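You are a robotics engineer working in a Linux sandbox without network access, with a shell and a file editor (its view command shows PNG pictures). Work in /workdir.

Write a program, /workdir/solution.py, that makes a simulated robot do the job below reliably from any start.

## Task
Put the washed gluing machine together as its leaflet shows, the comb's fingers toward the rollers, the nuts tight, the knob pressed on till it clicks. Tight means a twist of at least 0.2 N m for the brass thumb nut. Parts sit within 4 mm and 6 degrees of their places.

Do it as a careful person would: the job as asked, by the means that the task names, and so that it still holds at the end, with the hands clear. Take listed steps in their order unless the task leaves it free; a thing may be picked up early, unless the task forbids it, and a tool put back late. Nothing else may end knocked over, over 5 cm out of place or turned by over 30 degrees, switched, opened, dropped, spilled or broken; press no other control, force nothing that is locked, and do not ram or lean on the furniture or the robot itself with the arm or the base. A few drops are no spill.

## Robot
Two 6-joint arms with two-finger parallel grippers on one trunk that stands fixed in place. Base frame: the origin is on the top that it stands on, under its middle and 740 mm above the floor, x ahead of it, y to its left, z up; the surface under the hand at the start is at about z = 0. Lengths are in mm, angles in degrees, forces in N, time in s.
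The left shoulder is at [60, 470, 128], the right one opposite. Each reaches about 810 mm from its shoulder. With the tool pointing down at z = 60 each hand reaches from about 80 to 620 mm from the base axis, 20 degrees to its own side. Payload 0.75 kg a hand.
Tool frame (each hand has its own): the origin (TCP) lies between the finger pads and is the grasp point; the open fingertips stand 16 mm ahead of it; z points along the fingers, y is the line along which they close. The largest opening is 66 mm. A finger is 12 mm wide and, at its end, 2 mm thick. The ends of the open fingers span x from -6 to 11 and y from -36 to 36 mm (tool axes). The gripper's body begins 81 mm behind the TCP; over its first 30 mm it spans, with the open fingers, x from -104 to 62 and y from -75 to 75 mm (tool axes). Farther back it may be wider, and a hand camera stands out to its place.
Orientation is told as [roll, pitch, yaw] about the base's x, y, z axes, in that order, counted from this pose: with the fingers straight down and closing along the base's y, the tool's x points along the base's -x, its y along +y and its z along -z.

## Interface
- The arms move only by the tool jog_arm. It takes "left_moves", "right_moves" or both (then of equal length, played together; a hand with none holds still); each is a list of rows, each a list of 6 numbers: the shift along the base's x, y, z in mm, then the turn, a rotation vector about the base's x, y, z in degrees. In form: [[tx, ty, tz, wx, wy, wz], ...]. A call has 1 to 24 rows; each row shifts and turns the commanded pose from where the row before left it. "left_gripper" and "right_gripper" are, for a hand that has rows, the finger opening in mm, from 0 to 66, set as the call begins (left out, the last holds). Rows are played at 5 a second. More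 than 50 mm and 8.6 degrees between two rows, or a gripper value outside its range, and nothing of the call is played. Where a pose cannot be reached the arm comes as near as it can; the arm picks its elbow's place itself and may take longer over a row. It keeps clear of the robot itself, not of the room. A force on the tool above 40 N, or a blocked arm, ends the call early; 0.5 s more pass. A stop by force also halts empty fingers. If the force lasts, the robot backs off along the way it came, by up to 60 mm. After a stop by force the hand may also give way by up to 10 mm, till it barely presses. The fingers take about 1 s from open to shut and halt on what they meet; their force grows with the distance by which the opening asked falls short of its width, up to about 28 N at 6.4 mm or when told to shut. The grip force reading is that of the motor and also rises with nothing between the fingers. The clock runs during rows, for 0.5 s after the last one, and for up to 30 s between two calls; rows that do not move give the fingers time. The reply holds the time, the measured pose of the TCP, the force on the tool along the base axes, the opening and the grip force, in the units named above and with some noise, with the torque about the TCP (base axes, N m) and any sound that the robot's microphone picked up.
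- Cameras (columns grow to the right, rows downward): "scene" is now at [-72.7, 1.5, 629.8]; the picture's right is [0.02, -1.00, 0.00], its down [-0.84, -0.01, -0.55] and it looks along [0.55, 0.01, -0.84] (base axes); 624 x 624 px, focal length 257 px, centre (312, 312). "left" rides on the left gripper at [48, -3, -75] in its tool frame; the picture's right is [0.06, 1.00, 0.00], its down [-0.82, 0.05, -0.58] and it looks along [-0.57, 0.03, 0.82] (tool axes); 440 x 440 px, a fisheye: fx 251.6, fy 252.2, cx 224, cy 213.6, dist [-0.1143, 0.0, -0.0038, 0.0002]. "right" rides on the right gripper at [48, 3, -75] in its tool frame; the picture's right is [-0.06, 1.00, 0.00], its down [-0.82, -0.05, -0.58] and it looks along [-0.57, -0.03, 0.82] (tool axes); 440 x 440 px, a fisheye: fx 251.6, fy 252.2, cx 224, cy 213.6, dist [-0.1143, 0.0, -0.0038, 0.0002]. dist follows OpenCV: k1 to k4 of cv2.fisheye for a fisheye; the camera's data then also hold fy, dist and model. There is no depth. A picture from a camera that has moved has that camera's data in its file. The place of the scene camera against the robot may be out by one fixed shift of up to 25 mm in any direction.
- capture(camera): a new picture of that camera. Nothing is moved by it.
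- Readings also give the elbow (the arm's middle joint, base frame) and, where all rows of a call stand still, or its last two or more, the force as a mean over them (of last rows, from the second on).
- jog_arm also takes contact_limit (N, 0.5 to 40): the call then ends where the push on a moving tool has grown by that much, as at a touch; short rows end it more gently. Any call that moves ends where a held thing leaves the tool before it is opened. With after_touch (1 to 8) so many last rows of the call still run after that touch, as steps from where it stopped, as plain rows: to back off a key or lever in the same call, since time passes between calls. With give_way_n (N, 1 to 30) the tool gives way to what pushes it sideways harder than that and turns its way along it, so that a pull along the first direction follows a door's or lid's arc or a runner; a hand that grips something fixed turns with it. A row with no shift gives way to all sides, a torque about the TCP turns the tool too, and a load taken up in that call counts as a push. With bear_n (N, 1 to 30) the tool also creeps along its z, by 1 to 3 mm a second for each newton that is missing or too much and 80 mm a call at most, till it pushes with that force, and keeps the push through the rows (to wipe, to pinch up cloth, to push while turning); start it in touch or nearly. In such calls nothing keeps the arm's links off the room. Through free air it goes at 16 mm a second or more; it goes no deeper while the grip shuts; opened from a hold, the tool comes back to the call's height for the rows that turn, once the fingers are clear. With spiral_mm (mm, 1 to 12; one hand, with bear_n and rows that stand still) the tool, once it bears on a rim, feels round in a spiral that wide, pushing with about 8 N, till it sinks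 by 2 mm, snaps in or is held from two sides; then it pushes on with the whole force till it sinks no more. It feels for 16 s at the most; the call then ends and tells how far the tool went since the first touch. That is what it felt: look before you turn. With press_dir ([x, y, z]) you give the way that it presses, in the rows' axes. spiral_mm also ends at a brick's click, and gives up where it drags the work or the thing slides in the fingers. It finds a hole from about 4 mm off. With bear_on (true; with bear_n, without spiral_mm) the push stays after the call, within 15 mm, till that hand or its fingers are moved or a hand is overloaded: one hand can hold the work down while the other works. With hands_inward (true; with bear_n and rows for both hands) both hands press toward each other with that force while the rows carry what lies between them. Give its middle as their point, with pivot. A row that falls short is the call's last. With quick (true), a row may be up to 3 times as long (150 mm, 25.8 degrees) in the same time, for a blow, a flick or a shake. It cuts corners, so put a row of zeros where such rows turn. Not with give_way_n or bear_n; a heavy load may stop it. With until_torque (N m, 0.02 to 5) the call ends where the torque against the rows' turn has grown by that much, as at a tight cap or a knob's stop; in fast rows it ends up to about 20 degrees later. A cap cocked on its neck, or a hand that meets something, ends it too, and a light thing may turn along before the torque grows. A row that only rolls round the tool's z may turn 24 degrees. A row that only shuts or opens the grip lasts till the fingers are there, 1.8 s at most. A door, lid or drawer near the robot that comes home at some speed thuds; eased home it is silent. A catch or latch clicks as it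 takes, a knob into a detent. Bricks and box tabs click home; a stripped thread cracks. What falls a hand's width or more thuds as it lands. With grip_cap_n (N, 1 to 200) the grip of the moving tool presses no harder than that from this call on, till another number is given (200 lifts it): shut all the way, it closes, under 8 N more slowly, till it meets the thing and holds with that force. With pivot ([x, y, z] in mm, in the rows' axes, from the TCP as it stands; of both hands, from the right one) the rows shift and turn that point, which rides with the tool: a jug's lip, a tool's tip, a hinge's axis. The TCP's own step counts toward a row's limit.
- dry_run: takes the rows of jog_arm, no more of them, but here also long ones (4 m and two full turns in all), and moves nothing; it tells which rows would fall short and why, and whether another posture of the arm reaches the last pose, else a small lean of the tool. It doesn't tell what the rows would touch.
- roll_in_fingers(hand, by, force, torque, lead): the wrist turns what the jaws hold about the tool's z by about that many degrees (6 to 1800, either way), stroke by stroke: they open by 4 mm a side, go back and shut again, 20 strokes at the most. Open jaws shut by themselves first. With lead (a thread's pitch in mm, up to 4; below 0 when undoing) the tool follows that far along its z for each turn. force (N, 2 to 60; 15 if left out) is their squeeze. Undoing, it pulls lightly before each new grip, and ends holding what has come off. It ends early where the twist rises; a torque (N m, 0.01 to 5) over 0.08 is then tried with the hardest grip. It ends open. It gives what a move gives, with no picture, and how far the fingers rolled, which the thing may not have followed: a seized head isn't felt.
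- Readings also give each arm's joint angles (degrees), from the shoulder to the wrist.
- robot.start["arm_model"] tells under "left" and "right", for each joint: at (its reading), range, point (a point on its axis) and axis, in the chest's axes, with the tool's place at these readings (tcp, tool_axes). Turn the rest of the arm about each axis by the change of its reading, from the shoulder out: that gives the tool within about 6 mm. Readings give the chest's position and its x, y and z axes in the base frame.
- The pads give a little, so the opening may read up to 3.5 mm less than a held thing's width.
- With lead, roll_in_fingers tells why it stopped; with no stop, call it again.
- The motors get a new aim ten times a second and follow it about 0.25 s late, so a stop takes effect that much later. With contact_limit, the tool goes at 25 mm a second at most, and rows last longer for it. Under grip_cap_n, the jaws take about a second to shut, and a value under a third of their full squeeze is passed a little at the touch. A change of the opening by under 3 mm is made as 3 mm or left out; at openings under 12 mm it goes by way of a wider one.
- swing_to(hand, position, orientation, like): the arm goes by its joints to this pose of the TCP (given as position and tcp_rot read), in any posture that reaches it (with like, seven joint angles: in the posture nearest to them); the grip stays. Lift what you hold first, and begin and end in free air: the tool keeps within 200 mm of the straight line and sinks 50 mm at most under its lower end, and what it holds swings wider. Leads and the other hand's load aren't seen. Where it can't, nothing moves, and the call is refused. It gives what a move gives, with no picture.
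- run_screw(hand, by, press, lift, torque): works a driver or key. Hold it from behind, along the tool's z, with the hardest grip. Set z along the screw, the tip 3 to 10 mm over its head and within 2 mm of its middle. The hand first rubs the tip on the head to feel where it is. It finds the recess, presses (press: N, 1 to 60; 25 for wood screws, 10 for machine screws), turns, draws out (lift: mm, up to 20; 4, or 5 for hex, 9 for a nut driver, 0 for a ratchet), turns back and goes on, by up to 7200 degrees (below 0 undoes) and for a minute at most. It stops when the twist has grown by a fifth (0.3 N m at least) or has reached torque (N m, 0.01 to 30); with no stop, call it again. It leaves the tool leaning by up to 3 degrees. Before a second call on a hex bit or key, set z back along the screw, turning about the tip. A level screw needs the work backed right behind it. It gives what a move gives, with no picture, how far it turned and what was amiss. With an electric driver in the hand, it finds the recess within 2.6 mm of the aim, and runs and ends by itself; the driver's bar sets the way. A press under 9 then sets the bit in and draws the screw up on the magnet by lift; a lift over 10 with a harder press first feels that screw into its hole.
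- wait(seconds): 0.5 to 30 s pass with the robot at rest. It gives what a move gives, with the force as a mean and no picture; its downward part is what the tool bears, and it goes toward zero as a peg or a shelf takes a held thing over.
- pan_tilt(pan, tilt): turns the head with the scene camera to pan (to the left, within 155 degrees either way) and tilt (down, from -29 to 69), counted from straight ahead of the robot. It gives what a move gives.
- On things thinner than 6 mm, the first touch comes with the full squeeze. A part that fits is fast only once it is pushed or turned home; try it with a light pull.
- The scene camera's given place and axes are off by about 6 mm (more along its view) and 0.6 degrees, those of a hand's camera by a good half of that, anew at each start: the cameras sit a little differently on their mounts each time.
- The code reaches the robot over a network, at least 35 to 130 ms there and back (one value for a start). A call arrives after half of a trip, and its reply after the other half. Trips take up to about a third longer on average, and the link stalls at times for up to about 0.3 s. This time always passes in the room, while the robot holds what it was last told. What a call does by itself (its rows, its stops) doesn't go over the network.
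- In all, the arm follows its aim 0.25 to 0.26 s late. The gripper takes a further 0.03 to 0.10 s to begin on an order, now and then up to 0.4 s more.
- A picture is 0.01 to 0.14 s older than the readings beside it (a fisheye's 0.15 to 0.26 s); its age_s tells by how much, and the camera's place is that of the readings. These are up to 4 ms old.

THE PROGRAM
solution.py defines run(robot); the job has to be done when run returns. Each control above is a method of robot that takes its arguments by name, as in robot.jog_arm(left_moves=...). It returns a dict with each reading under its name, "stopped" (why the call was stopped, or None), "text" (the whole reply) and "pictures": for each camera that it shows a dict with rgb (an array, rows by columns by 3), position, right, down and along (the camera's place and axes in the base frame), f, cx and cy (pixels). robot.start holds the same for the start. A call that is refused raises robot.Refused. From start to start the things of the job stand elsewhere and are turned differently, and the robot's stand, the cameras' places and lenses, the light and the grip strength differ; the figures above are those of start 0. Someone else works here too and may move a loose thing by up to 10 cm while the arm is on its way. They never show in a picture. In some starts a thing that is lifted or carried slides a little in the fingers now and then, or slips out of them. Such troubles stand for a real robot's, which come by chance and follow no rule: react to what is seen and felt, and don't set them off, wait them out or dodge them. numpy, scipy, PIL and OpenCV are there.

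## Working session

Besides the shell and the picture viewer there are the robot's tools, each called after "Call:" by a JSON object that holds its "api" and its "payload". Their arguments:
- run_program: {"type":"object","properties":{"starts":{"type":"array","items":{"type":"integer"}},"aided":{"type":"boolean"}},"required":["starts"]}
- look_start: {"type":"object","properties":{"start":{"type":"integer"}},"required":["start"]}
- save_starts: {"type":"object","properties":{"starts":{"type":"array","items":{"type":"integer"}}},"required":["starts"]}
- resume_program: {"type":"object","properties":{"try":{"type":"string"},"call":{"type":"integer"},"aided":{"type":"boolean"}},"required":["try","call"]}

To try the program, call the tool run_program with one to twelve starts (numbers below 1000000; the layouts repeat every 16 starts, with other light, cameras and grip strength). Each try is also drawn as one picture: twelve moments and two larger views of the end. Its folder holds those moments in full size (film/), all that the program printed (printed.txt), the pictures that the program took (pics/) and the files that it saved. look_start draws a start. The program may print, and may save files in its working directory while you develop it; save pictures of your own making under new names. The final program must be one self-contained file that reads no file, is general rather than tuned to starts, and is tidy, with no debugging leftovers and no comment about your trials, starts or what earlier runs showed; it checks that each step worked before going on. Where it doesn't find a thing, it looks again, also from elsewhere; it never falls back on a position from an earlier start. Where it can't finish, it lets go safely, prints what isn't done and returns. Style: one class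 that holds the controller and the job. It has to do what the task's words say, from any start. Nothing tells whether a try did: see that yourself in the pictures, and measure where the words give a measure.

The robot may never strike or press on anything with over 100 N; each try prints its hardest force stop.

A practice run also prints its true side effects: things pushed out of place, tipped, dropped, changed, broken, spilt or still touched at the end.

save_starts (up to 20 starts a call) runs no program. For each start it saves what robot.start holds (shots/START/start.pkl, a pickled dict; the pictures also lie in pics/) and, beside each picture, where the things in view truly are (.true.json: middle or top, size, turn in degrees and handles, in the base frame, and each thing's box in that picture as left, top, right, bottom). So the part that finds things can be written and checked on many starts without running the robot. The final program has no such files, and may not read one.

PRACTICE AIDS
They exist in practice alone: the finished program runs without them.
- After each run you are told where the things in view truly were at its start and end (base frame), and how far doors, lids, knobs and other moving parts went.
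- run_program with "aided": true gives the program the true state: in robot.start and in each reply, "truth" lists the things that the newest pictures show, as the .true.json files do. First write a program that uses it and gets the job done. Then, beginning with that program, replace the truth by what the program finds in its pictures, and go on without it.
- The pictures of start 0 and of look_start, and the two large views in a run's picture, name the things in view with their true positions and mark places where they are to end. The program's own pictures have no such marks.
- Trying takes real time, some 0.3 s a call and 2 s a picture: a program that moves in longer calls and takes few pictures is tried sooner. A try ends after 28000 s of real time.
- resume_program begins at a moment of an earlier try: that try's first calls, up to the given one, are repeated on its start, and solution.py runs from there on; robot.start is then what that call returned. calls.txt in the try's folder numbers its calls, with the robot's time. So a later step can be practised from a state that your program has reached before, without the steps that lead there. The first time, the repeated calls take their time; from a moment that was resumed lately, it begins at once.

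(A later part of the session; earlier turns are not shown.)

```bash
cd /workdir; cat src/35_detect.py src/40_table.py
```

```text
# ---------------------------------------------------------------------------------- finding parts

def seeds(view, kind, centre, radius):
    """Places and headings where, seen from above, a patch has the colour and the size of a kind."""
    def box(image, size):
        return cv2.boxFilter(image, -1, tuple(int(side / cell) | 1 for side in size[::-1]),
                             normalize=False, borderType=cv2.BORDER_CONSTANT)

    cell, plan = 2, np.array(kind.plan)
    half = int((radius + plan.max() / 2) / cell) + 8
    rows, columns = (np.indices((2 * half + 1,) * 2) - half) * cell
    points = np.stack((rows + centre[0], columns + centre[1], 0 * rows + kind.rests[0][2, 3]), -1)
    top = sample(EVIDENCE[kind.coats[0][0]][view.rest], project(view, points))
    best, heading = np.full(top.shape, -1.), np.zeros(top.shape)
    near, far = np.maximum(plan, 24) + 12, np.maximum(plan, 24) + 24
    inner, gap, outer = (box(np.ones((201, 201)), size)[100, 100] for size in (plan, near, far))
    for yaw in np.arange(0, 180, max(45 * plan.min() / plan.max(), 2)):
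        turn = cv2.getRotationMatrix2D((half, half), -yaw, 1)
        turned = cv2.warpAffine(top, turn, top.shape)
        alike = np.maximum(turned, 0)
        score = box(turned, plan) / inner - (box(alike, far) - box(alike, near)) / (outer - gap)
        score = cv2.warpAffine(score, turn, top.shape, flags=cv2.INTER_LINEAR | cv2.WARP_INVERSE_MAP)
        heading[score > best] = yaw
        best = np.maximum(best, score)
    best[np.hypot(rows, columns) > radius] = -1
    found = []
    while best.max() > 0.2 and len(found) < kind.count + 3:
        peak = np.unravel_index(best.argmax(), best.shape)
        found.append((points[peak], heading[peak]))
        offsets = (points - points[peak]) @ spin(2, heading[peak])
        best[(np.abs(offsets[..., :2]) < 0.3 * plan + 16).all(-1)] = -1
    return found


def tint_match(view, kind, place, radius):
    """How much a part's silhouette covers of its colours, for each shift of up to so many pixels."""
    seen, total = inverse(view.pose) @ place, 0
    for colour, pieces in kind.coats:
        pieces = [pixels(view, carry(seen, piece)) for piece in pieces]
        low, high = np.vstack(pieces).min(0).astype(int) - 1, np.vstack(pieces).max(0).astype(int) + 2
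        mask = fill((high - low)[::-1], [piece - low for piece in pieces])
        tints = cv2.warpAffine(view.rest, np.c_[np.eye(2), radius - low], high - low + 2 * radius,
                               flags=cv2.INTER_NEAREST)
        total += cv2.matchTemplate(EVIDENCE[colour][tints], np.float32(mask), cv2.TM_CCORR)
    return total


def tilt(kind, place, other):
    """By what angle a part stands differently in two poses, whatever its heading."""
    ups = np.array([place[2, :3] @ turn[:3, :3] for turn in kind.turns])
    if kind.axis is None:
        return math.degrees(math.acos(np.clip((ups @ other[2, :3]).max(), -1, 1)))
    slopes = np.arccos(np.clip(np.r_[other[2, kind.axis], ups[:, kind.axis]], -1, 1))
    return math.degrees(np.abs(slopes[1:] - slopes[0]).min())


def at_rest(kind, place):
    """Whether a part lies as it was laid out, or flat on the table, and not on some other thing."""
    return any(abs(place[2, 3] - rest[2, 3]) < kind.play[0] + 2 and tilt(kind, place, rest) < 3 + 2 * max(kind.play[1:])
               for rest in kind.rests + kind.falls)


def rest_doubt(kind, place, shift=4, turn=6, most=10):
    height, roll, pitch = np.minimum(kind.play if at_rest(kind, place) else (6, 10, 10), most)
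    return spread((shift, shift, height, roll, pitch, turn), spin(2, heading_of(place)))


def heading_of(place):
    x, y = place[:2, 1] if abs(place[2, 1]) < 0.7 else place[:2, 0]
    return math.degrees(math.atan2(-x, y))


def blades_shown(view, place):
    """The share of a comb's brass blades that shows where it should."""
    points = np.array(list(itertools.product((5, 8, 12, 16, 20, 23), np.add.outer((-54, -27, 27, 54), (-2, 2)).flat, (1, 3))))
    points = points[~hidden(COMB.shape, carry(inverse(place), view.pose[:3, 3]), points, 0.01)]
    tints = sample(view.tints, project(view, carry(place, points)))
    return np.isin(tints, (YELLOW, WOOD)).sum() / (np.count_nonzero(tints) + 8)


def judge(view, kind, fit):
    """Rate a fitted part: its merit against rivals for the same pixels, and its quality by itself."""
    fit.kind, fit.mask = kind, silhouette(view, kind.shape, fit.pose)
    scale = view.focal[0] / norm(fit.pose[:3, 3] - view.pose[:3, 3])
    near, far = (cv2.dilate(np.uint8(fit.mask), disc(int(k + k * scale))) > 0 for k in (2, 4))
    inner, ring = (EVIDENCE[kind.coats[0][0]][view.tints[mask & view.open]] for mask in (fit.mask, far & ~near))
    fit.shown = len(inner) / max(fit.mask.sum(), 1) * np.mean(sample(view.open | view.covered, project(view, carry(fit.pose, kind.cloud))))
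    total = tint_match(view, kind, fit.pose, 0).item()
    fit.merit = (fit.score - 0.3) * fit.length + total / (4 + 4 * scale)
    fit.merit *= np.clip(1.25 + carry(fit.pose, kind.cloud)[:, 2].min() / 20, 0.5, 1)
    fit.inner, fit.ring = total / (len(inner) + 1), np.maximum(ring, 0).sum() / (len(ring) + 1)
    fit.quality = fit.score + min(fit.inner, 0.9) - fit.ring
    if kind is COMB and blades_shown(view, fit.pose) < 0.36:
        fit.quality -= 0.3
    if not at_rest(kind, fit.pose):
        fit.merit, fit.quality = 0.85 * fit.merit, fit.quality - 0.1
    fit.scale = scale
    return fit


def slid(view, kind, place, reach, others):
    """A part's pose slid on its level, by up to so many mm, to where it suits the view best; and how well."""
    radius = min(int(view.focal[0] / norm(place[:3, 3] - view.pose[:3, 3]) * reach) + 2, MARGIN)
    shift, score = best_shift(edge_match(view, kind.shape, place, radius, others)
                              + tint_match(view, kind, place, radius) / 4)
    return shifted(view, place, shift, level=True), score


def track(view, kind, place, others):
    """The fit of a part that was last seen in this pose."""
    start, _ = slid(view, kind, place, 6, others)
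    return judge(view, kind, fit_edges(view, kind.shape, start, rest_doubt(kind, start, 3, 4, 3), others))


def match(view, kind, rests, point, yaw, others):
    """The best fit of a kind of part near a seed, in one of these rests."""
    length, fits = max(kind.plan), []
    for rest in rests:
        spot = on_level(view, project(view, point), rest[2, 3]) if length < 100 else point
        swings = range(0, 180, 15) if length < 50 else (-3, 0, 3)
        if kind.axis is not None and abs(rest[2, kind.axis]) > 0.9:
            swings = (0,)
        alike = any(np.allclose(rest @ turn, pose(yaw=180) @ rest) for turn in kind.turns)
        for end in (0,) if alike else (0, 180):
            starts = [slid(view, kind, pose(*spot[:2], yaw=yaw + swing + end) @ rest, 5 + length / 9, others)
                      for swing in swings]
            for start, _ in sorted(starts, key=lambda pair: -pair[1])[:1 + (len(starts) > 3)]:
                fit = fit_edges(view, kind.shape, start, rest_doubt(kind, start), others,
                                (6, 4, 3, 2.5) if length > 100 else (4, 3, 2.5))
                fits.append(judge(view, kind, fit))
    return max(fits, key=lambda fit: fit.merit)


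def find_parts(view, kinds, centre, radius, others, fallen=(), known=()):
    """The parts that a view shows round a place: known ones, and any of these kinds.

    The other things are the frame and what is fitted to it.  Parts of the kinds that have fallen may
    lie in any way, also on the frame's foot or on another part.
    """
    frame, *fitted = (silhouette(view, shape, place, 2) for shape, place in others)
    view.covered = np.any([frame & ((view.tints == RED) | (not fallen))] + fitted, 0)
    view.open = view.free & ~view.covered
    view.rest = np.uint8(view.tints * view.open)
    fits = [track(view, part.kind, part.pose, others) for part in known]
    for kind in kinds:
        rests = kind.rests
        if kind.name in fallen:
            rests = [lifted(rest, height) for rest in rests + kind.falls for height in (0, 9)]
        fits += [match(view, kind, rests, *seed, others) for seed in seeds(view, kind, centre, radius)]
    taken, found = np.zeros_like(view.free), []
    for fit in sorted(fits, key=lambda fit: -fit.merit):
        sunk = inside(FRAME, carry(inverse(others[0][1]) @ lifted(fit.pose, 3), fit.kind.cloud)).mean()
        if fit.quality > 1 and fit.shown > 0.5 and sunk < 0.1 and (taken & fit.mask).sum() < 0.4 * fit.mask.sum():
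            taken |= fit.mask
            found.append(fit)
    return found


def bored_end(view, place):
    """Which end (1 or -1) of a knob's outline has the bore, by the face in view; None if neither shows."""
    eye = carry(inverse(place), view.pose[:3, 3])
    if abs(eye[1]) - 14 < 0.2 * norm(eye):
        return None
    end = np.sign(eye[1])
    hub, rim = (np.median(sample(view.rgb.sum(2) + 10, project(view, carry(place, np.vstack(
        [circle((1, 0, 0, 0, 0, radius), 14 * end, 16)[0] for radius in radii]))))) for radii in ((1, 2.5, 4), (9, 12, 15)))
    return end if hub < 0.8 * rim else -end


def fit_held(view, kind, grasp, width, others):
    """How a part sits in the fingers, which may have let it slide or swing since it sat so."""
    def refine(slip):
        guess = view.tool @ pose(*TIP) @ slip @ pose(*-TIP) @ grasp
        lever = np.eye(6)
        lever[:3, 3:] = np.radians(np.cross(AXES, carry(view.tool, TIP) - guess[:3, 3]))
        fit = fit_edges(view, kind.shape, guess, lever @ doubt @ lever.T, others)
        fit.merit = fit.score + (0.8 * (blades_shown(view, fit.pose) - 0.7) if kind is COMB else 0)
        return fit

    doubt = spread((2, 0.8, 2, 1 if width > 10 else 4, 4, 1), view.tool[:3, :3])
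    fit = refine(np.eye(4))
    if fit.length > 30 and fit.merit < 0.62:
        fits = [refine(pose(x, 0, z, pitch=k * (6 if kind is COMB else 12)))
                for x, z, k in itertools.product((-5, 0, 5), (-5, 0, 5), range(-2, 3))]
        fit = max([fit] + [other for other in fits if other.length > 0.7 * fit.length
                           and other.merit > max(fit.merit, 0.45) + 0.1], key=lambda other: other.merit)
    return nearest(kind, inverse(view.tool) @ fit.pose, grasp) if fit.score > 0.35 else grasp, fit


def colour_shown(view, kind, place, others):
    """How much of a part's colour there is where other things leave it in sight, from -1 to 1."""
    colour, pieces = kind.coats[0]
    points = carry(place, np.vstack([piece.mean(0) + share * (piece - piece.mean(0))
                                     for piece in pieces for share in (0.2, 0.4, 0.6, 0.75, 0.85)]))
    for other, where in others:
        back = inverse(where)
        points = points[~hidden(other, carry(back, view.pose[:3, 3]), carry(back, points), 0)]
    tints = sample(view.tints, project(view, points))
    return EVIDENCE[colour][tints].sum() / (np.count_nonzero(tints) + 2)


def fit_seated(view, step, place, others):
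    """Where a part truly is that should sit at this place; None if it isn't seen there."""
    fits = [fit_edges(view, step.kind.shape, moved(place, np.r_[short * step.back, 0, 0, 0]),
                      spread((1, 2, 3, 2, 2, 1)), others) for short in (0, 6, 12, 18)]
    for fit in fits:
        fit.colour = colour_shown(view, step.kind, fit.pose, others)
        fit.merit = (fit.score + fit.colour / 2 + 0.15 * (fit is fits[0])) * (fit.length > 0.7 * fits[0].length)
    fit = max(fits, key=lambda fit: fit.merit)
    view.seated = fits  #dev
    return nearest(step.kind, fit.pose, place) if fit.merit > 0.52 else None

# ---------------------------------------------------------------------------------- the table

MAP_CORNER, MAP_SIZE = np.array((-320, -900)), (1150, 1750)  # maps have one cell per mm
PARKED = {"left": pose(350, 440, 280) @ DOWN, "right": pose(340, -400, 280) @ DOWN}


def cells(points):
    """Map pixels (column, row) under world points."""
    return (points[..., :2] - MAP_CORNER)[..., ::-1]


def below(heights, points):
    rows, columns = np.clip(points[..., :2] - MAP_CORNER + 0.5, 0, np.subtract(MAP_SIZE, 1)).astype(int).T
    return heights[rows, columns].T


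def stamp(heights, shape, place):
    """Raise a height map to the top of a shape."""
    for piece in shape.pieces:
        points = carry(place, piece)
        low = np.maximum(cells(points).min(0).astype(int) - 1, 0)
        high = cells(points).max(0).astype(int) + 3
        patch = heights[low[1]:high[1], low[0]:high[0]]
        if patch.size:
            mask = fill(patch.shape, [cells(points) - low])
            patch[mask] = np.maximum(patch[mask], points[:, 2].max())


def wall_distance(unknown, bare, machine):
    """Map of the distance to what is tall: the leaflet, the walls, the mast and all that lies unseen.

    Beside the robot's own body, where the cameras see little, the walls are taken to run straight on.
    """
    own = np.zeros(MAP_SIZE, np.uint8)
    cv2.circle(own, cells(machine[:3, 3]).astype(int), 170, 1, -1)
    unknown = cv2.morphologyEx(np.uint8(unknown), cv2.MORPH_CLOSE, np.ones((61, 61)))
    unknown[bare | (own > 0)] = 0
    unknown[:210 - MAP_CORNER[0]] = unknown[210 - MAP_CORNER[0]]
    unknown = cv2.morphologyEx(unknown, cv2.MORPH_OPEN, np.ones((41, 41)))
    labels = cv2.connectedComponents(unknown)[1]
    tall = np.uint8(np.isin(labels, np.r_[labels[-1], labels[:, 0], labels[:, -1]]) & (unknown > 0))
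    cv2.line(tall, cells(np.zeros(2)).astype(int), cells(np.array((-90, 0))).astype(int), 1, 50)
    return sum(sign * cv2.distanceTransform(mask, cv2.DIST_L2, 5) for sign, mask in ((1, 1 - tall), (-1, tall)))


def on_table(points, walls):
    """Whether a part with these points can be one of ours: off the walls and off the robot's feet."""
    middle = points.mean(0)[:2]
    return bool(below(walls, middle) > 12 and middle[0] > -30 and norm(middle) > 55
                and all(norm(middle - foot[:2]) > 115 for foot in SHOULDERS.values()))


def room(hand, q, points, heights, walls):
    """How far an arm, and these points of its tool, keep from the heights, the walls and its foot."""
    elbow, wrist, tool = limbs(hand, q)
    corners = carry(pose(*SHOULDERS[hand], yaw=q[0]), 300 * spin(1, q[1] - 11.3)[:, 2] + UPPER_CORNERS)
    points = carry(tool, points)
    return min((points[:, 2] - below(heights, points)).min(),
               below(walls, np.vstack((points, corners))).min() - 10,
               below(walls, np.linspace(elbow, wrist, 5)).min() - 32,
               norm(points[:, :2] - SHOULDERS[hand][:2]).min() - 85)
```

```bash
cd /workdir; cat src/45_plan.py src/50_control.py
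```

```text
# ---------------------------------------------------------------------------------- grasps

DETOUR = 14  # the cost of setting a part down on its way


def holds(kind):
    """Every way to hold a kind of part: its pose in the tool, its width there, what speaks against it,
    and how far the hand has to draw back for its fingertips to be clear."""
    if kind.holds is None:
        kind.holds = []
        pad = NUT_PAD if kind is NUT else TIP
        for way, side, angle in itertools.product(kind.grips, SIDES, range(0, 360, 9)):
            along = twist(np.r_[0, 0, 0, way.closing * angle])[:3, :3] @ (X if way.closing[2] else -Z)
            axes = np.column_stack((np.cross(side * way.closing, along), side * way.closing, along))
            tool = rigid(axes, way.point + way.bite * along - axes @ pad)
            if not inside(kind.shape, carry(tool, hand_points(way.width + 6))).any():
                points = carry(inverse(tool), kind.shape.points) - TIP
                depths = -points[(np.abs(points[:, 0]) < 8) & (np.abs(points[:, 1]) > way.width / 2 - 2), 2]
                kind.holds.append(Record(grasp=inverse(tool), width=way.width, cost=way.cost,
                                         clear=min(depths.max(initial=11) + 5, 34)))
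    return kind.holds


def backed(tool, distance):
    return tool @ pose(z=-distance)


def righted(kind, place):
    """The pose in which a part is gripped: the closing fingers turn a leaning comb part way upright."""
    lean = math.degrees(math.atan2(-place[2, 0], place[2, 2]))
    if kind is not COMB or abs(lean) > 65:
        return place
    return place @ pose(z=4, pitch=-np.clip(lean, -22, 22)) @ pose(z=-4)


def stance_cost(hand, tool, gap, site):
    """How poor a tool pose is for taking or leaving a part, with its way in; infinite if it is barred."""
    points, terrain, way = hand_points(gap), site.terrain, [joints(hand, tool)]
    if not in_range(way[0]) or room(hand, way[0], points, terrain.tight, terrain.walls) < 1.5:
        return np.inf
    way += [joints(hand, backed(tool, distance)) for distance in (6, 14, 26, 50)]
    gate, hover = (joints(hand, lifted(tool, height)) for height in site.heights)
    if not all(map(in_range, way + [hover])):
        return np.inf
    cost = lean_cost(tool) + max(45 - gate[2], 0) ** 2 / 40 + (gate[5] / site.twist) ** 2
    cost += 8 * sum(np.allclose(other[:3], tool[:3], 0, (0.6, 0.6, 0.3, 20)) for other in terrain.tried)
    cost += max(10 - room(hand, hover, points, terrain.tight, terrain.walls), 0) / 2
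    for heights, penalty in ((terrain.wide, 1), (terrain.fair, 4), (terrain.tight, np.inf)):
        least = min(room(hand, q, points, heights, terrain.walls) for q in way)
        if least > 1.5:
            return cost + max(5 - least, 0) / 2
        cost += penalty
    return cost


def lean_cost(tool):
    return (1 + tool[2, 2]) * 30 + tool[2, 1] ** 2 * 40


def make_site(kind, place, spare, terrain, lean=(0, 57), heights=(0, 60)):
    """A pose in which a part may be taken or left, with this much spare opening and lean of the tool."""
    place = lifted(place, max(-carry(place, kind.cloud)[:, 2].min(), 0))
    places = np.array([place @ turn for turn in kind.turns])
    most, least = np.cos(np.radians(lean))
    tools = [sorted((tool for tool in places @ inverse(hold.grasp) if least < -tool[2, 2] <= most + 1e-6),
                    key=lean_cost) for hold in holds(kind)]
    return Record(kind=kind, place=place, spare=spare, terrain=terrain, heights=heights, tools=tools,
                  twist=40 if kind is NUT and lean[1] < 10 else 200, known={},
                  bounds=np.array([lean_cost(options[0]) if options else np.inf for options in tools]))


def best_stance(site, hand, k):
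    """Cost and tool pose of the best way for a hand to be at a site in one of the holds."""
    if (hand, k) not in site.known:
        best, gap = (np.inf, None), min(holds(site.kind)[k].width + site.spare, 66)
        for tool in site.tools[k]:
            if lean_cost(tool) < best[0] - 0.01:
                best = min(best, (stance_cost(hand, tool, gap, site), tool), key=lambda pair: pair[0])
        site.known[hand, k] = best
    return site.known[hand, k]


def plan_move(start, end, limit=np.inf):
    """The best way to carry a part from one site to another without letting go; its cost may be infinite."""
    best = Record(cost=limit, hand=None)
    bounds = start.bounds + end.bounds + [hold.cost for hold in holds(start.kind)]
    for k, hand in itertools.product(np.argsort(bounds), SHOULDERS):
        if bounds[k] >= best.cost:
            break
        hold, (first, pick) = holds(start.kind)[k], best_stance(start, hand, k)
        if hold.cost + first + end.bounds[k] < best.cost:
            second, place = best_stance(end, hand, k)
            if (cost := hold.cost + first + second) < best.cost:
                best = Record(cost=cost, hand=hand, hold=hold, pick=pick, place=place @ hold.grasp, end=end)
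    return best if best.hand else Record(cost=np.inf)


def stopovers(start, rest):
    """Sites on the bare table for a part in this rest: between the arms, and near where it lies."""
    kind, terrain = start.kind, start.terrain
    spots = np.stack(np.meshgrid(np.arange(100, 560, 10), np.arange(-450, 450, 10)), -1).reshape(-1, 2)
    size = max(kind.plan) / 2
    spare = below(terrain.space, spots) - min(size, 25)
    usable = (spare > 14) & (below(terrain.walls, spots) > size + 70)
    reach = np.max([norm(spots - shoulder[:2]) for shoulder in SHOULDERS.values()], 0)
    for costs in [reach] * 4 + [norm(spots - start.place[:2, 3]) / 2] * 3:
        spot = spots[np.where(usable, costs - 3 * np.minimum(spare, size + 25), np.inf).argmin()]
        if not usable.any():
            break
        usable &= norm(spots - spot) > 60
        for yaw in (0,) if kind.axis and abs(rest[2, kind.axis]) > 0.9 else range(0, 360, 30):
            place = pose(*spot, yaw=yaw) @ rest
            if below(terrain.space, carry(place, kind.cloud)).min() > 14:
                yield make_site(kind, place, 12, terrain)


def plan_direct(start, goal):
    """The move straight to a seat.  Only the comb shows which way round it is while it lies on its side."""
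    upright = start.kind is COMB or tilt(start.kind, start.place, goal.place) < 60
    return plan_move(start, goal) if upright else Record(cost=np.inf)


def plan_route(start, goal):
    """The first move of the best way to a goal: straight there, or by a stop on the table."""
    def off(place):
        return tilt(start.kind, place, goal.place)

    best = plan_direct(start, goal)
    for rest in sorted(start.kind.stands, key=off):
        if best.cost <= DETOUR + 10 or off(rest) > max(off(start.place) - 20, 6):
            break
        for site in stopovers(start, rest):
            onward = plan_move(site, goal, best.cost - DETOUR).cost if off(rest) < 6 else 1.6 * off(rest)
            first = plan_move(start, site, best.cost - DETOUR - onward) if onward < best.cost else best
            if first.cost + DETOUR + onward < best.cost:
                best, best.cost = first, first.cost + DETOUR + onward
    return best


def plan_shunt(start, goal):
    """The move of a part that lies hemmed in to a place from which there is a way to its goal."""
    rest = min(start.kind.stands + start.kind.falls, key=lambda rest: tilt(start.kind, start.place, rest))
    sites = sorted(stopovers(start, rest), key=lambda site: -below(start.terrain.walls, site.place[:3, 3]) // 60)
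    moves = (move for site in sites if (move := plan_move(start, site)).cost < np.inf)
    return next((move for move in itertools.islice(moves, 12) if plan_route(move.end, goal).cost < np.inf),
                Record(cost=np.inf))


def plan_return(hand, kind, grasp, gap, home):
    """Where to leave a part that is held so: at the site it came from if the hand can, else on the table."""
    for site in itertools.chain([home], *(stopovers(home, rest) for rest in kind.stands)):
        tools = [site.place @ turn @ inverse(grasp) for turn in kind.turns]
        cost, tool = min(((stance_cost(hand, tool, gap, site), tool) for tool in tools if tool[2, 2] < -0.5),
                         key=lambda pair: pair[0], default=(np.inf, None))
        if cost < np.inf:
            return tool @ grasp
    return home.place


def nearest(kind, place, like):
    """Of the poses that leave a part just as it lies, the one turned most like another."""
    place = min((place @ turn for turn in kind.turns), key=lambda other: norm(between(other, like)[3:]))
    if kind.axis is not None:
        place = place @ rigid(spin(kind.axis, between(place, like)[3:] @ place[:3, kind.axis]))
    return place


def gap_between(kind, first, second):
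    """The farthest that a point of a part moves from one pose to another."""
    return norm(carry(first, kind.cloud) - carry(second, kind.cloud)).max()


class Assembler:
    """The controller of both arms and the job that they do."""

    def __init__(self, robot):
        self.robot, self.reading = robot, robot.start
        self.arms = [Record(hand=hand, span=slice(3 + 18 * k, 21 + 18 * k), held=None, grasp=None, width=54,
                            slack=np.zeros(6), trim=np.zeros(6), parked=False)
                     for k, hand in enumerate(("right", "left"))]
        # What is unknown: the frame's x, y and yaw, then for each arm its joints' offsets, their
        # give under weight and its camera's place.
        self.errors = np.zeros(39)
        self.doubt = np.diag(np.square(np.r_[25, 25, 3, np.tile(
            (1, 1, 1, 3, 3, 3.5, 0, .3, .3, .4, .4, 0, .5, .5, .9, .3, .3, .3), 2)]))
        self.loose, self.fitted, self.failures, self.tried, self.fallen = [], [], [], [], set()
        self.seen, self.bare, self.pale, self.clutter = np.zeros((4, *MAP_SIZE), bool)
        self.walls, self.worker, self.focus, self.clicked = None, None, np.zeros(3), False
        for arm in self.arms:
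            arm.aim = self.motors(arm)
            arm.given = inverse(forward(arm.hand, arm.aim)) @ make_view(robot.start["pictures"][arm.hand]).pose

    # ------------------------------------------------------------------ where the arms are

    def motors(self, arm):
        read = self.reading
        return joints(arm.hand, pose(*read[arm.hand + "_position"], *read[arm.hand + "_tcp_rot"]) @ DOWN)

    def angles(self, arm):
        return flexed(self.motors(arm), self.errors[arm.span]) + arm.trim

    def tool(self, arm):
        return forward(arm.hand, self.angles(arm))

    def gap(self, arm):
        return self.reading[arm.hand + "_finger_gap"]

    def by_distance(self, point):
        return sorted(self.arms, key=lambda arm: norm(point - SHOULDERS[arm.hand]))

    def machine(self, errors=None):
        x, y, yaw = (self.errors if errors is None else errors)[:3]
        return pose(x, y, yaw=yaw)

    # ------------------------------------------------------------------ moving

    def play(self, arm, aims, gap=None, halts=(), **options):
        """Send the arm's motors through these joint aims, one to a row.  Any stop but the halts is a setback."""
        aims = [confined(aim, AIM_RANGE) for aim in aims]
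        if np.abs(np.diff([arm.aim] + aims, axis=0)).max() > 40:
            raise Setback(f"the {arm.hand} arm is at the end of its reach")
        if gap is not None:
            options[arm.hand + "_gripper"] = float(np.clip(gap, 0, 66))
        arm.parked = False
        while aims:
            batch = [arm.aim]
            while aims and len(batch) + len(more := list(in_rows(arm.hand, batch[-1], aims[0]))) <= 25:
                batch, aims = batch + more, aims[1:]
            rows = [between(forward(arm.hand, a), forward(arm.hand, b)).tolist() for a, b in zip(batch, batch[1:])]
            try:
                self.reading = self.robot.jog_arm(**{arm.hand + "_moves": rows}, **options)
            except self.robot.Refused as refusal:
                raise Setback(f"a move was refused: {refusal}") from refusal
            for aim in batch[1:]:
                arm.aim, arm.slack = aim, np.clip(arm.slack + aim - arm.aim, -FRICTION, FRICTION)
            self.note('TEXT', arm.aim - self.motors(arm), [t for t in self.reading["text"].split('\n') if 'row' in t or 'measured' in t]) if ('measured' in self.reading["text"] or 'out of reach' in self.reading["text"]) and not self.reading["stopped"] or np.abs(arm.aim - self.motors(arm)).max() > 6 and not self.reading["stopped"] else None
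            stopped = self.reading["stopped"] or ""
            self.clicked |= any(sound in str(self.reading.get("heard")) for sound in ("click", "snap"))
            self.note('SOUND', self.reading.get("heard")) if self.reading.get("heard") else None
            self.note('STOP', stopped[:90]) if stopped and 'torque' not in stopped else None
            if stopped or any(word in self.reading["text"] for word in ("pose is now the measured", "out of reach")):
                self.anchor(arm)
            if arm.held and gap is None and ("left the tool" in stopped or self.gap(arm) < 0.9 * arm.width - 4):
                kind, arm.held, self.focus = arm.held, None, self.carried(arm)[:3, 3]
                self.fallen.add(kind.name)
                raise Setback(f"the {kind.name} slipped out of the {arm.hand} hand")
            if "meet the robot's body" in self.reading["text"]:
                stopped = "it would meet the robot's body"
            if stopped and not any(halt in stopped for halt in halts):
                raise Setback(f"the {arm.hand} arm was halted: {stopped}")

    def anchor(self, arm):
        """After a stop the robot takes the measured pose for its command."""
        arm.aim, arm.slack = self.motors(arm), np.zeros(6)

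    def follow(self, arm, path, pace=30, rest=1, **options):
        """From free air, move through true joint angles at a pace in mm to a row, allowing for friction."""
        path = np.array([self.angles(arm), *path])
        dense = np.vstack([np.linspace(a, b, 12) for a, b in zip(path, path[1:])])
        tools = [forward(arm.hand, q) for q in dense]
        steps = np.array([between(a, b) for a, b in zip(tools, tools[1:])])
        effort = np.maximum(norm(steps[:, :3]) / pace, norm(steps[:, 3:]) / 6.5)
        effort = np.r_[0, np.cumsum(np.maximum(effort, np.abs(np.diff(dense, axis=0)).max(1) / 9))]
        count = int(effort[-1]) + 1 + 2 * (effort[-1] > 1.5)
        speed = np.minimum(np.minimum(np.arange(count), np.arange(count)[::-1]) / 3 + 1 / 3, 1)
        aims, last, slack = [], path[0], arm.slack
        for done in np.cumsum(speed) / speed.sum() * effort[-1]:
            q = np.array([np.interp(done, effort, column) for column in dense.T])
            last, slack = q, np.clip(slack + 4 * (q - last), -FRICTION, FRICTION)
            aims.append(q - path[0] + arm.aim - arm.slack + slack)
        self.play(arm, aims + aims[-1:] * rest, **options)

    def glide(self, arm, goal, pace=12, **options):
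< truncated lines 276-293 >
...traight against 'back'.

        Each try comes in by the same loop, which takes up the joints' slack in the same way, so
        that what it misses by can be made good in the next.
        """
        out = unit((goal[:3, 3] - SHOULDERS[arm.hand]) * (1, 1, 0))
        loop = np.outer((12, 12, 12, 12, 8, 4, 0), back) + np.outer((0, 1, 1, 0, 0, 0, 0), 6 * np.cross(Z, out) - 7 * out)
        for attempt in range(5):
            miss = carry(goal, point) - carry(self.tool(arm), point)
            turn = between(self.tool(arm), goal)[3:]
            if attempt and norm(np.cross(miss, back)) < within + 0.1 * attempt and abs(miss @ back) < 2.5:
                break
            if norm(miss) > 25:
                raise Setback(f"the {arm.hand} arm does not get to where it is sent")
            command = forward(arm.hand, arm.aim)
            if attempt == 1 and norm(turn) > 0.7:
                command = moved(command, np.r_[carry(command, point) - carry(moved(command, np.r_[0, 0, 0, turn]), point), turn])
            self.play(arm, [joints(arm.hand, moved(command, np.r_[miss + offset, 0, 0, 0])) for offset in loop])
        self.note('line_up', attempt, miss, turn)

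    def roll(self, arm, angle, pace=22, **options):
        """Turn the last joint alone, to this angle."""
        turn = angle - arm.aim[5]
        self.play(arm, list(np.linspace(arm.aim, np.r_[arm.aim[:5], angle], int(abs(turn) / pace) + 2)[1:]), **options)

    def fingers(self, arm, gap, **options):
        self.play(arm, [arm.aim] * 2, gap, **options)

    # ------------------------------------------------------------------ keeping clear

    def standing(self):
        """Shapes and poses of the frame and of what has been fitted to it."""
        return [(FRAME, self.machine())] + [(part.kind.shape, self.machine() @ part.seat) for part in self.fitted]

    def terrain(self, skip=None):
        """Height maps of all that stands on the table: with a tight, a fair and a wide margin."""
        heights = np.float32(14 * cv2.morphologyEx(np.uint8(self.clutter), cv2.MORPH_OPEN, np.ones((9, 9))))
        for shape, place in self.standing() + [(p.kind.shape, p.pose) for p in self.loose if p is not skip]:
            stamp(heights, shape, place)
        tight, fair, wide = (cv2.dilate(heights, disc(margin)) for margin in (2, 6, 12))
        bare = cv2.morphologyEx(np.uint8(self.bare), cv2.MORPH_CLOSE, np.ones((15, 15)))
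        space = cv2.distanceTransform(np.uint8(bare & (heights == 0) & (self.walls > 70)), cv2.DIST_L2, 5)
        return Record(tight=tight, fair=fair, wide=wide, walls=self.walls, space=space, tried=self.tried)

    def clearance(self, points):
        """How far these points are above what stands near them."""
        return (points[:, 2] - below(self.terrain().wide, points)).min()

    def body(self, arm, gap=None):
        """Points of the gripper and of what it holds, in tool axes."""
        points = hand_points(self.gap(arm) if gap is None else gap)
        if arm.held:
            points = np.vstack((points, carry(arm.grasp, arm.held.cloud)))
        return points

    def find_way(self, arm, goal, gap=None):
        """A path of joint angles through free air to a pose, over whatever lies in between; or None."""
        def raised(q, height, radii=(0, 600)):
            tool = forward(arm.hand, q)
            tool = lifted(tool, max(height - carry(tool, points)[:, 2].min() - TIP[2], 0))
            *out, up = tool[:3, 3] - HAND * tool[:3, 2] - SHOULDERS[arm.hand]
            radius = min(np.clip(norm(out), *radii), math.sqrt(max(598 ** 2 - up ** 2, 1)))
            tool[:2, 3] += np.array(out) * (radius / norm(out) - 1)
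            return confined(joints(arm.hand, tool), JOINT_RANGE)

        def rooms(path, heights):
            return np.array([room(arm.hand, q, points, heights, terrain.walls) for a, b in zip(path, path[1:])
                             for q in np.linspace(a, b, int(np.abs(b - a).max() / 1.5) + 2)])

        terrain = self.terrain()
        points = np.vstack([self.body(arm, g) for g in {self.gap(arm), self.gap(arm) if gap is None else gap}])
        start, end = self.angles(arm), joints(arm.hand, goal)
        ends = [rooms((q, q), terrain.wide)[0] for q in (start, end)]
        best = np.inf, None
        for swing, share, radii, height in itertools.product(
                (0, 0.3), (1, 0.35), ((0, 600), (300, 460), (370, 370), (290, 290)), (0, 100, 170, 210, 260)):
            ahead = swing * (end - start) * (1, 0, 0, 0, 0, 1)
            path = [start, raised(start, share * height), raised(start + ahead, height, radii),
                    raised(end - ahead, height, radii), raised(end, share * height), end]
            lack = np.maximum(18 - rooms(path, terrain.wide), 0)
            if (cost := lack @ lack + height / 2) < best[0]:
                margins = rooms(path, terrain.tight)
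                if margins.min() >= min(0, margins[0] - 3):
                    best = cost, path[1:]
            if best[1] and lack.max() <= max(18 - min(ends), 0) < 12:
                break
        return best[1]

    def travel(self, arm, goal, gap=None, path=None):
        """Take the tool to a pose, with the other arm out of the way."""
        for other in self.arms:
            if other is not arm and goal is not PARKED[arm.hand]:
                self.park(other)
        path = path or self.find_way(arm, goal, gap)
        if path is None:
            raise Setback(f"no free way for the {arm.hand} arm")
        self.follow(arm, path, 24 if arm.held else 34, rest=2, gap=gap)
        arm.trim = np.zeros(6)

    def park(self, arm):
        if not arm.parked:
            self.travel(arm, PARKED[arm.hand])
            arm.parked = True

    # ------------------------------------------------------------------ looking

    def camera(self, arm, errors, motors):
        mount = arm.mount @ twist(errors[arm.span][12:])
        return forward(arm.hand, flexed(motors, errors[arm.span])) @ mount

    def look(self, arm, lost=False):
        """A hand camera's view.  Where the frame shows in it, it also teaches the calibration."""
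        mount = arm.mount @ twist(self.errors[arm.span][12:])
        view = make_view(self.robot.capture(camera=arm.hand)["pictures"][arm.hand], (mount, self.gap(arm)), arm.mat)
        motors = joints(arm.hand, view.pose @ inverse(arm.given))
        view.pose = self.camera(arm, self.errors, motors)
        view.motors = motors  #dev
        others = self.standing()[1:] + [(part.kind.shape, part.pose) for part in self.loose]
        if arm.held:
            others.append((arm.held.shape, view.pose @ inverse(mount) @ arm.grasp))

        def apparent(errors):
            return view.pose @ inverse(self.camera(arm, errors, motors)) @ self.machine(errors)

        machine = self.machine()
        slopes = np.zeros((6, len(self.errors)))
        for k in np.r_[0:3, arm.span]:
            slopes[:, k] = between(machine, apparent(self.errors + 0.01 * np.eye(len(self.errors))[k])) / 0.01
        jitter = slopes[:, arm.span][:, 12:] * (0.5, 0.5, 0.5, 0.12, 0.12, 0.12)
        doubt = slopes @ self.doubt @ slopes.T + jitter @ jitter.T
        fit = fit_edges(view, FRAME, machine, doubt, others, (9, 6, 4, 2.5))
        if lost and fit.score < 0.6:
            fit = find_frame(view, machine, doubt)
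        view.fit = fit  #dev
        view.sees_frame = fit.length > 60 and fit.score > 0.45
        if view.sees_frame:
            gain = self.doubt @ slopes.T @ np.linalg.inv(doubt)
            left = np.linalg.inv(fit.information / 2 + np.linalg.inv(doubt))
            self.errors = self.errors + gain @ between(machine, fit.pose)
            self.doubt = self.doubt - gain @ (doubt - left) @ gain.T
            view.pose = self.machine() @ inverse(fit.pose) @ view.pose
        view.tool = view.pose @ inverse(arm.mount @ twist(self.errors[arm.span][12:]))
        arm.trim = joints(arm.hand, view.tool) - flexed(motors, self.errors[arm.span])
        return view

    def look_at(self, arm, point, distance, yaw=0, pitch=0, lost=False):
        """View a point from about this distance, with the hand turned as nearly so as can be."""
        terrain, points = self.terrain(), self.body(arm, 66)
        sight = arm.mount[:3, 3] + distance * spin(1, -13)[:, 2]
        out = point - SHOULDERS[arm.hand]
        lean = np.r_[unit(out[:2]) @ spin(2, -90)[:2, :2].T, 0]
        for tilt, turn in sorted(itertools.product((0, 12, 24, 36, 48, -12, -24, -36), range(-180, 180, 30)),
                                 key=lambda pair: abs(pair[0]) + abs(pair[1]) / 3):
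            tool = twist(np.r_[0, 0, 0, lean * tilt]) @ pose(pitch=pitch, yaw=yaw + turn) @ DOWN
            tool[:3, 3] = point - tool[:3, :3] @ sight
            q = joints(arm.hand, tool)
            if in_range(q) and room(arm.hand, q, points, terrain.wide, terrain.walls) > 20:
                path = self.find_way(arm, tool, 66)
                if path is not None:
                    self.travel(arm, tool, 66, path)
                    return self.look(arm, lost)
        return None

    def chart(self, view, parts=None):
        """Note where a view shows the bare table, walls, and things other than these parts."""
        rows, columns = np.indices(np.array(MAP_SIZE) // 2) * 2 + 0.5
        points = np.stack((rows + MAP_CORNER[0], columns + MAP_CORNER[1], 0 * rows), -1)
        places, slant = project(view, points), norm(points - view.pose[:3, 3]) / view.pose[2, 3]

        def charted(mask, most=2.2):
            return np.kron(sample(mask, places) & (slant < most), np.ones((2, 2), bool))

        green = np.any([view.free & False] + blobs(view.tints == MAT, 400), 0)
        self.seen |= charted(view.tints > BURNT)
        self.bare |= charted(green)
        self.pale |= charted(np.isin(view.tints, (PALE, DIM)))
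        self.walls = wall_distance(self.pale & ~self.bare | ~self.seen, self.bare, self.machine())
        if parts is not None:
            known = np.any([silhouette(view, shape, place, 4) for shape, place in self.standing() + parts], 0)
            self.clutter &= ~charted(view.tints == MAT)
            self.clutter |= charted((view.tints > MAT) & ~known, 1.25)

    def scan(self, view, centre, radius, kinds=KINDS):
        """Bring the list of loose parts up to date round a place.  Gives what this view shows there."""
        def rank(part):
            return (part.quality - 0.7) * part.shown * math.sqrt(part.scale)

        middle_y = self.machine()[1, 3]
        known = [part for part in self.loose if norm(part.pose[:2, 3] - centre[:2]) < min(radius, 70)]
        fits = [fit for fit in find_parts(view, kinds, centre, radius, self.standing(), self.fallen, known)
                if on_table(carry(fit.pose, fit.kind.cloud), self.walls) and fit.pose[1, 3] < middle_y + 440]
        news = list(fits)
        for part in list(self.loose):
            now = judge(view, part.kind, Record(pose=part.pose, score=0, length=0))
            rivals = [fit for fit in news if (fit.mask & now.mask).sum() > 0.4 * min(fit.mask.sum(), now.mask.sum())
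                      or fit.kind is part.kind and norm(between(fit.pose, part.pose)[:3]) < 0.5 * min(fit.kind.plan) + 10]
            gone = now.shown > 0.7 and now.inner < -0.35 and norm(part.pose[:2, 3] - centre[:2]) < radius
            if gone or any(rank(fit) > 0.8 * rank(part) for fit in rivals):
                self.loose = [other for other in self.loose if other is not part]
            else:
                news = [fit for fit in news if not any(fit is rival for rival in rivals)]
        self.loose += news
        self.chart(view, [(part.kind.shape, part.pose) for part in self.loose + fits])
        return fits

    def survey(self, distance=290, yaw=0, kinds=KINDS):
        """Look the table over for loose parts."""
        middle_y = self.machine()[1, 3]
        spots = np.stack(np.meshgrid(np.arange(0, 640, 30), np.arange(-600, middle_y + 420, 30), 10.), -1).reshape(-1, 3)
        inward = np.abs(carry(inverse(self.machine()), spots)[:, :2]) - (60, 110)
        spots = spots[[on_table(spot[None], self.walls) for spot in spots] & (inward > 0).any(1)]
        for arm in self.arms[::-1]:
            while True:
                mine = spots[(spots[:, 1] > middle_y + 60) == (arm.hand == "left")]
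                crowd = (np.abs(mine[:, None] - spots) < (0.3 * distance, 0.5 * distance, 1)).all(2).sum(1)
                if not len(mine) or crowd.max() < 3:
                    break
                point = mine[crowd.argmax()]
                view = self.look_at(arm, point, distance, yaw)
                done = norm(spots - point) < 50
                if view:
                    self.scan(view, point, 0.75 * distance, kinds)
                    clear = cv2.erode(np.uint8(view.free), disc(18)) & view.open
                    done |= (norm(spots - point) < 0.7 * distance) & (sample(clear, project(view, spots)) > 0)
                spots = spots[~done]

    def spot_frame(self):
        """Find the frame with the head's camera, turning the head if it isn't in sight."""
        picture = self.robot.start["pictures"]["scene"]
        for pan, tilt in ((0, 50), (25, 55), (-25, 55), (0, 35), (0, 65)):
            view = make_view(picture)
            for red in blobs(cv2.dilate(np.uint8(view.tints == RED), disc(2)), 500)[:1]:
                guess = pose(*on_level(view, middle(red), 25)[:2])
                fit = find_frame(view, guess, spread((20, 20, 20, 1.5, 1.5, 6)))
                self.note('FRAME', fit.score, fit.length)
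                if fit.score > 0.3:
                    self.errors[:2] = self.focus[:2] = fit.pose[:2, 3]
                    view.pose = self.machine() @ inverse(fit.pose) @ view.pose
                    return self.chart(view)
            self.robot.pan_tilt(pan=pan, tilt=tilt)
            picture = self.robot.capture(camera="scene")["pictures"]["scene"]
        raise Setback("the machine's frame is not seen")

    def get_bearings(self):
        """Find the frame and the free table, calibrate both arms on the frame, and look for the parts."""
        for arm in self.arms:
            view = make_view(self.robot.start["pictures"][arm.hand])
            arm.mat = view.mat
            arm.mount = fit_fingers(view, arm.given, self.robot.start[arm.hand + "_finger_gap"])
        if self.walls is None:
            self.spot_frame()
        for arm, side in zip(self.arms, (-1, 1)):
            sightings = 0
            for distance, yaw, pitch, y in ((320, 0, 0, 30), (300, -70, -15, 20), (250, 30, 0, 80), (330, -60, -35, 0)):
                point = carry(self.machine(), np.array((0, side * y, 20)))
                if view := self.look_at(arm, point, distance, side * yaw, pitch, lost=True):
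                    self.chart(view)
                    sightings += view.sees_frame
            if sightings < 2:
                raise Setback(f"the {arm.hand} hand does not see the frame")
        self.survey()
```

```bash
cd /workdir; sed -n 1,260p src/60_handle.py
```

```text
    # ------------------------------------------------------------------ taking and leaving parts

    def refit(self, view, kind, place):
        """The exact pose of a part that should lie here."""
        fit = fit_edges(view, kind.shape, place, rest_doubt(kind, place, 3, 4, 3), self.standing())
        self.note('refit', fit.score, between(place, fit.pose))
        if fit.score < 0.4:
            raise Setback(f"the {kind.name} does not lie where it was seen")
        return nearest(kind, fit.pose, place)

    def forget(self, kind, point):
        self.loose = [part for part in self.loose if part.kind is not kind or norm(part.pose[:3, 3] - point) > 20]

    def give_up_on(self, part):
        """Drop a sighting that led nowhere, so that the part is looked for anew."""
        self.focus = part.pose[:3, 3]
        self.failures.append(self.focus)
        self.fallen.add(part.kind.name)
        self.forget(part.kind, self.focus)

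    def grab(self, arm, kind, place):
        """With the open hand near a part, close in on it by sight, grip it and lift it."""
        grasp = arm.hold.grasp
        goal = righted(kind, place) @ inverse(grasp)
        self.glide(arm, backed(goal, arm.hold.clear + 4))
        for within in (1.4, 1.4, 2, 3):
            self.line_up(arm, backed(goal, arm.hold.clear), TIP, -goal[:3, 2], 0.9)
            place = self.refit(self.look(arm), kind, place)
            goal = righted(kind, place) @ inverse(grasp)
            if norm(np.cross(carry(goal, TIP) - carry(self.tool(arm), TIP), goal[:3, 2])) < within:
                break
        else:
            raise Setback(f"the fingers do not line up with the {kind.name}")
        for least in (0, 1.5):
            depth = between(self.tool(arm), goal)[:3] @ goal[:3, 2]
            if depth > least:
                self.shift(arm, depth * goal[:3, 2], contact_limit=25)
        found = inverse(self.tool(arm)) @ goal @ grasp
        self.note('miss', between(found, grasp))
        self.fingers(arm, 0)
        self.note('gap', self.gap(arm), self.reading[arm.hand + '_grasp_force'])
        if not arm.width - 4.5 < self.gap(arm) < arm.width + 2:
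            raise Setback(f"the fingers did not close on the {kind.name}")
        self.forget(kind, place[:3, 3])
        arm.held, arm.grasp = kind, pose(found[0, 3] - grasp[0, 3], 0, found[2, 3] - grasp[2, 3]) @ grasp
        self.shift(arm, 60 * Z, 8)
        if not self.watch(arm):
            raise Setback(f"the {kind.name} is not seen in the fingers")
        return place

    def take(self, part, plan):
        """Pick a part up as planned and give the arm; None if a close look shows that it lies otherwise."""
        kind, planned = part.kind, nearest(part.kind, part.pose, plan.pick @ plan.hold.grasp)
        arm = next(arm for arm in self.arms if arm.hand == plan.hand)
        self.worker, self.focus = arm, part.pose[:3, 3]
        arm.hold, arm.width, arm.origin = plan.hold, plan.hold.width, planned
        try:
            self.travel(arm, backed(plan.pick, 50), min(arm.width + plan.spare, 66))
            view = self.look(arm)
            places = [nearest(kind, fit.pose @ pose(yaw=yaw), planned) for fit in self.scan(view, self.focus, 70)
                      if fit.kind is kind for yaw in (0, 180 * (kind is KNOB))]
            self.note('scan', [between(planned, p) for p in places[::2]])
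            place = next((place for place in places if gap_between(kind, planned, place) < 16), planned)
            if place is planned and not any(other is part for other in self.loose):
                return None
            arm.origin = self.grab(arm, kind, self.refit(view, kind, place))
        except Setback:
            self.tried.append(plan.pick)
            self.give_up_on(part)
            raise
        return arm

    def watch(self, arm):
        """Look, and find how the part sits in the fingers.  Gives whether it is seen there."""
        view = self.look(arm)
        before = arm.grasp  #dev
        arm.grasp, fit = fit_held(view, arm.held, arm.grasp, arm.width, self.standing())
        self.note('hold %.2f %d' % (fit.score, fit.length), between(before, arm.grasp), 'frame %.2f %d' % (view.fit.score, view.fit.length))
        return fit.score > 0.35

    def carried(self, arm):
        return self.tool(arm) @ arm.grasp

    def let_go(self, arm, spare=6, height=45, aside=0):
        """Open the fingers a little and draw them off upward; wider still, lest they drag a light part up."""
        self.fingers(arm, arm.width + spare)
        arm.held, closing = None, self.tool(arm)[:3, 1]
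        up = unit(Z - closing[2] * closing) if abs(closing[2]) > 0.3 else Z
        self.shift(arm, 6 * up + aside)
        self.shift(arm, (height - 6) * up, 8, gap=arm.width + max(spare, 14 * (arm.width < 28)))

    def set_down(self, arm, place):
        """Leave the part on the table, to be taken anew."""
        kind = arm.held
        self.travel(arm, lifted(place, 45) @ inverse(arm.grasp))
        self.watch(arm)
        self.glide(arm, lifted(place, 12) @ inverse(arm.grasp))
        self.shift(arm, Z * (place[2, 3] - self.carried(arm)[2, 3] - 3), 3)
        self.note('set', between(place, self.carried(arm)))
        self.focus = np.r_[self.carried(arm)[:2, 3], place[2, 3]]
        self.let_go(arm)
        self.loose.append(Record(kind=kind, pose=rigid(place[:3, :3], self.focus), quality=1.1, shown=1, scale=1))
        self.scan(self.look(arm), self.focus, 70)

    def trust(self, part):
        return part.quality - 0.3 * sum(norm(part.pose[:3, 3] - point) < 20 for point in self.failures)

    def candidates(self, kind):
        """The most trustworthy sightings of a kind, as many as there are such parts still to fit."""
        left = kind.count - sum(step.kind is kind for step in self.fitted)
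        return sorted((part for part in self.loose if part.kind is kind), key=self.trust, reverse=True)[:left]

    def choose(self, kind, goal):
        """The part of a kind that is best brought to a goal, and the plan for its first move."""
        parts = self.candidates(kind)
        for spare in (12, 6):
            starts = [make_site(kind, righted(kind, part.pose), spare, self.terrain(part)) for part in parts]
            for planner, enough in ((plan_direct, DETOUR + 10), (plan_route, np.inf), (plan_shunt, np.inf)):
                plans = [planner(start, goal) for start in starts]
                for part, plan in sorted(zip(parts, plans), key=lambda pair: pair[1].cost):
                    if plan.cost < enough:
                        plan.spare = spare
                        return part, plan
        for part in parts:
            self.give_up_on(part)
        raise Setback(f"no {kind.name} is seen within reach")

    def fetch(self, step):
        """Get the part for a step into a hand in a hold that suits its seat.  Gives the arm."""
        kind = step.kind
        for _ in range(7):
            if kind is KNOB:
                self.find_bore()
            heights = (np.array((step.gate + 10, step.hover)) - step.room) * step.back[2]
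            goal = make_site(kind, lifted(self.machine() @ step.seat, step.room), 5, self.terrain(), step.lean, heights)
            part, plan = self.choose(kind, goal)
            self.note('PLAN', kind.name, plan.hand, plan.cost, plan.end is goal, part.pose[:3, 3], 'tool z', plan.pick[:3, 2], 'x', plan.pick[:3, 0])
            arm = self.take(part, plan)
            if arm and plan.end is goal:
                arm.seat = nearest(kind, step.seat, inverse(self.machine()) @ plan.place)
                return arm
            if arm:
                self.set_down(arm, plan.place)
        raise Setback(f"the {kind.name} cannot be got into a good hold")

    # ------------------------------------------------------------------ putting parts in

    def shortfall(self, step, place):
        """By how much the highest corner of a part in this pose stands off its seat."""
        place, cloud = inverse(self.machine()) @ place, step.kind.cloud
        return ((carry(place, cloud) - carry(nearest(step.kind, step.seat, place), cloud)) @ step.back).max()

    def over(self, arm, step, height, offset=0):
        """The tool's pose with the part this far short of its seat."""
        place = moved(arm.seat, np.r_[height * step.back + offset, 0, 0, 0])
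        return self.machine() @ place @ inverse(arm.grasp)

    def check_hold(self, arm):
        if norm(between(arm.hold.grasp, arm.grasp)[3:]) > 13:
            raise Setback(f"the {arm.held.name} has swung round in the fingers")

    def approach(self, arm, step):
        """Carry the part to a little short of its gate."""
        self.check_hold(arm)
        self.focus = (self.machine() @ step.seat)[:3, 3]
        self.travel(arm, self.over(arm, step, step.hover))
        self.watch(arm)
        self.check_hold(arm)
        self.glide(arm, self.over(arm, step, step.gate + 9))
        self.watch(arm)

    def peck(self, arm, step, offset):
        """Line the part up just short of its gates and try it.  Gives whether it passed."""
        self.check_hold(arm)
        foot = carry(arm.grasp, (step.kind.cloud @ arm.seat[2, :3]).min() * arm.seat[2, :3])
        self.line_up(arm, self.over(arm, step, step.gate + 4.5, offset), foot, Z)
        way = np.zeros(3)
        for gate in step.gates:
            goal = self.over(arm, step, max(gate - 8, -3))
            stroke = (carry(goal, foot) - carry(self.tool(arm), foot)) * Z
            self.shift(arm, stroke, 3.5)
            way -= stroke
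            for rubbed in (False, True):
                self.watch(arm)
                self.note('PECK', rubbed, offset, between(self.machine() @ arm.seat, self.carried(arm)), 'short', self.shortfall(step, self.carried(arm)) - gate, self.reading[arm.hand + '_contact_force'])
                if self.shortfall(step, self.carried(arm)) < gate - step.past:
                    break
                if rubbed or not step.rub:
                    self.shift(arm, way, 8)
                    return False
                self.rub(arm)
        return True

    def rub(self, arm):
        """Work the hand to and fro, so that a part that has caught on an edge slides off it."""
        out = unit((self.tool(arm)[:3, 3] - SHOULDERS[arm.hand]) * (1, 1, 0))
        self.trace(arm, np.outer((3, 6, 7, 4, 1, -2, -5, -7, -7, -4, -1, 2, 5, 6, 3, 0), out)
                   + np.outer((2, 4, 5, 5, 5, 4, 2, 0, -2, -4, -5, -5, -4, -2, 0, 0), np.cross(Z, out)))

    def insert(self, arm, step):
        """Get the part past its gates, by trying it at spots round where it is seen to go."""
        for k in range(14):
            turn = step.misses % 22 * (k > 0)
            if self.peck(arm, step, 0.55 * math.sqrt(max(turn - 1, 0)) * spin(2, 137.5 * turn) @ Y):
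                return
            step.misses += 1
        raise Setback(f"the {step.kind.name} does not go in")

    def lower(self, arm, step):
        """Bring the part home from its gate."""
        for attempt in range(4):
            short = self.shortfall(step, self.carried(arm)) - step.drop
            if short < step.slack + min(attempt, 2):
                return
            if attempt < 2:
                self.shift(arm, -Z * (short + (0 if step.drop else 2)), 6)
            elif attempt == 2:
                self.rub(arm)
            self.watch(arm)
            self.note('LOW', between(self.machine() @ arm.seat, self.carried(arm)), 'short', self.shortfall(step, self.carried(arm)), self.reading[arm.hand + '_contact_force'])
        raise Setback(f"the {step.kind.name} does not go home")

    def put_in(self, arm, step):
        """Leave a part in its seat."""
        self.insert(arm, step)
        self.lower(arm, step)
        if step.nudge.any():
            self.shift(arm, step.nudge)
        self.let_go(arm, aside=-0.7 * step.nudge)

    def mount(self, arm, step):
        """Bring the held part to its seat.  If it leaves the hand there, it counts as on until it is looked at."""
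        self.approach(arm, step)
        try:
            (self.start_nut if step.kind is NUT else self.start_knob if step.kind is KNOB else self.put_in)(arm, step)
        finally:
            self.fitted += [step] * (arm.held is None)

    def locate(self, step, good):
        """The pose of the last part, from up to three sides until it looks good.  It may not be there at all."""
        arm, found = self.worker, None
        stances = [None] * (max(step.kind.plan) < 100) + [(210, 0, -15), (170, 60, -25), (170, -60, -25)]
        for stance in stances[:3]:
            view = self.look_at(arm, (self.machine() @ step.seat)[:3, 3], *stance) if stance else self.look(arm)
            place = self.machine() @ arm.seat
            if view and (seen := fit_seated(view, step, place, self.standing()[:-1])) is not None:
                found = seen
                self.note('CHECK', between(place, seen), self.shortfall(step, seen))
                if good(seen):
                    break
        if found is None:
            self.fitted.pop()
            self.fallen.add(step.kind.name)
            raise Setback(f"the {step.kind.name} is not seen in its place")
        return found

    def inspect(self, step):
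        """See that the last part sits well in its place; if not, take it out and put it in again."""
        def good(place):
```

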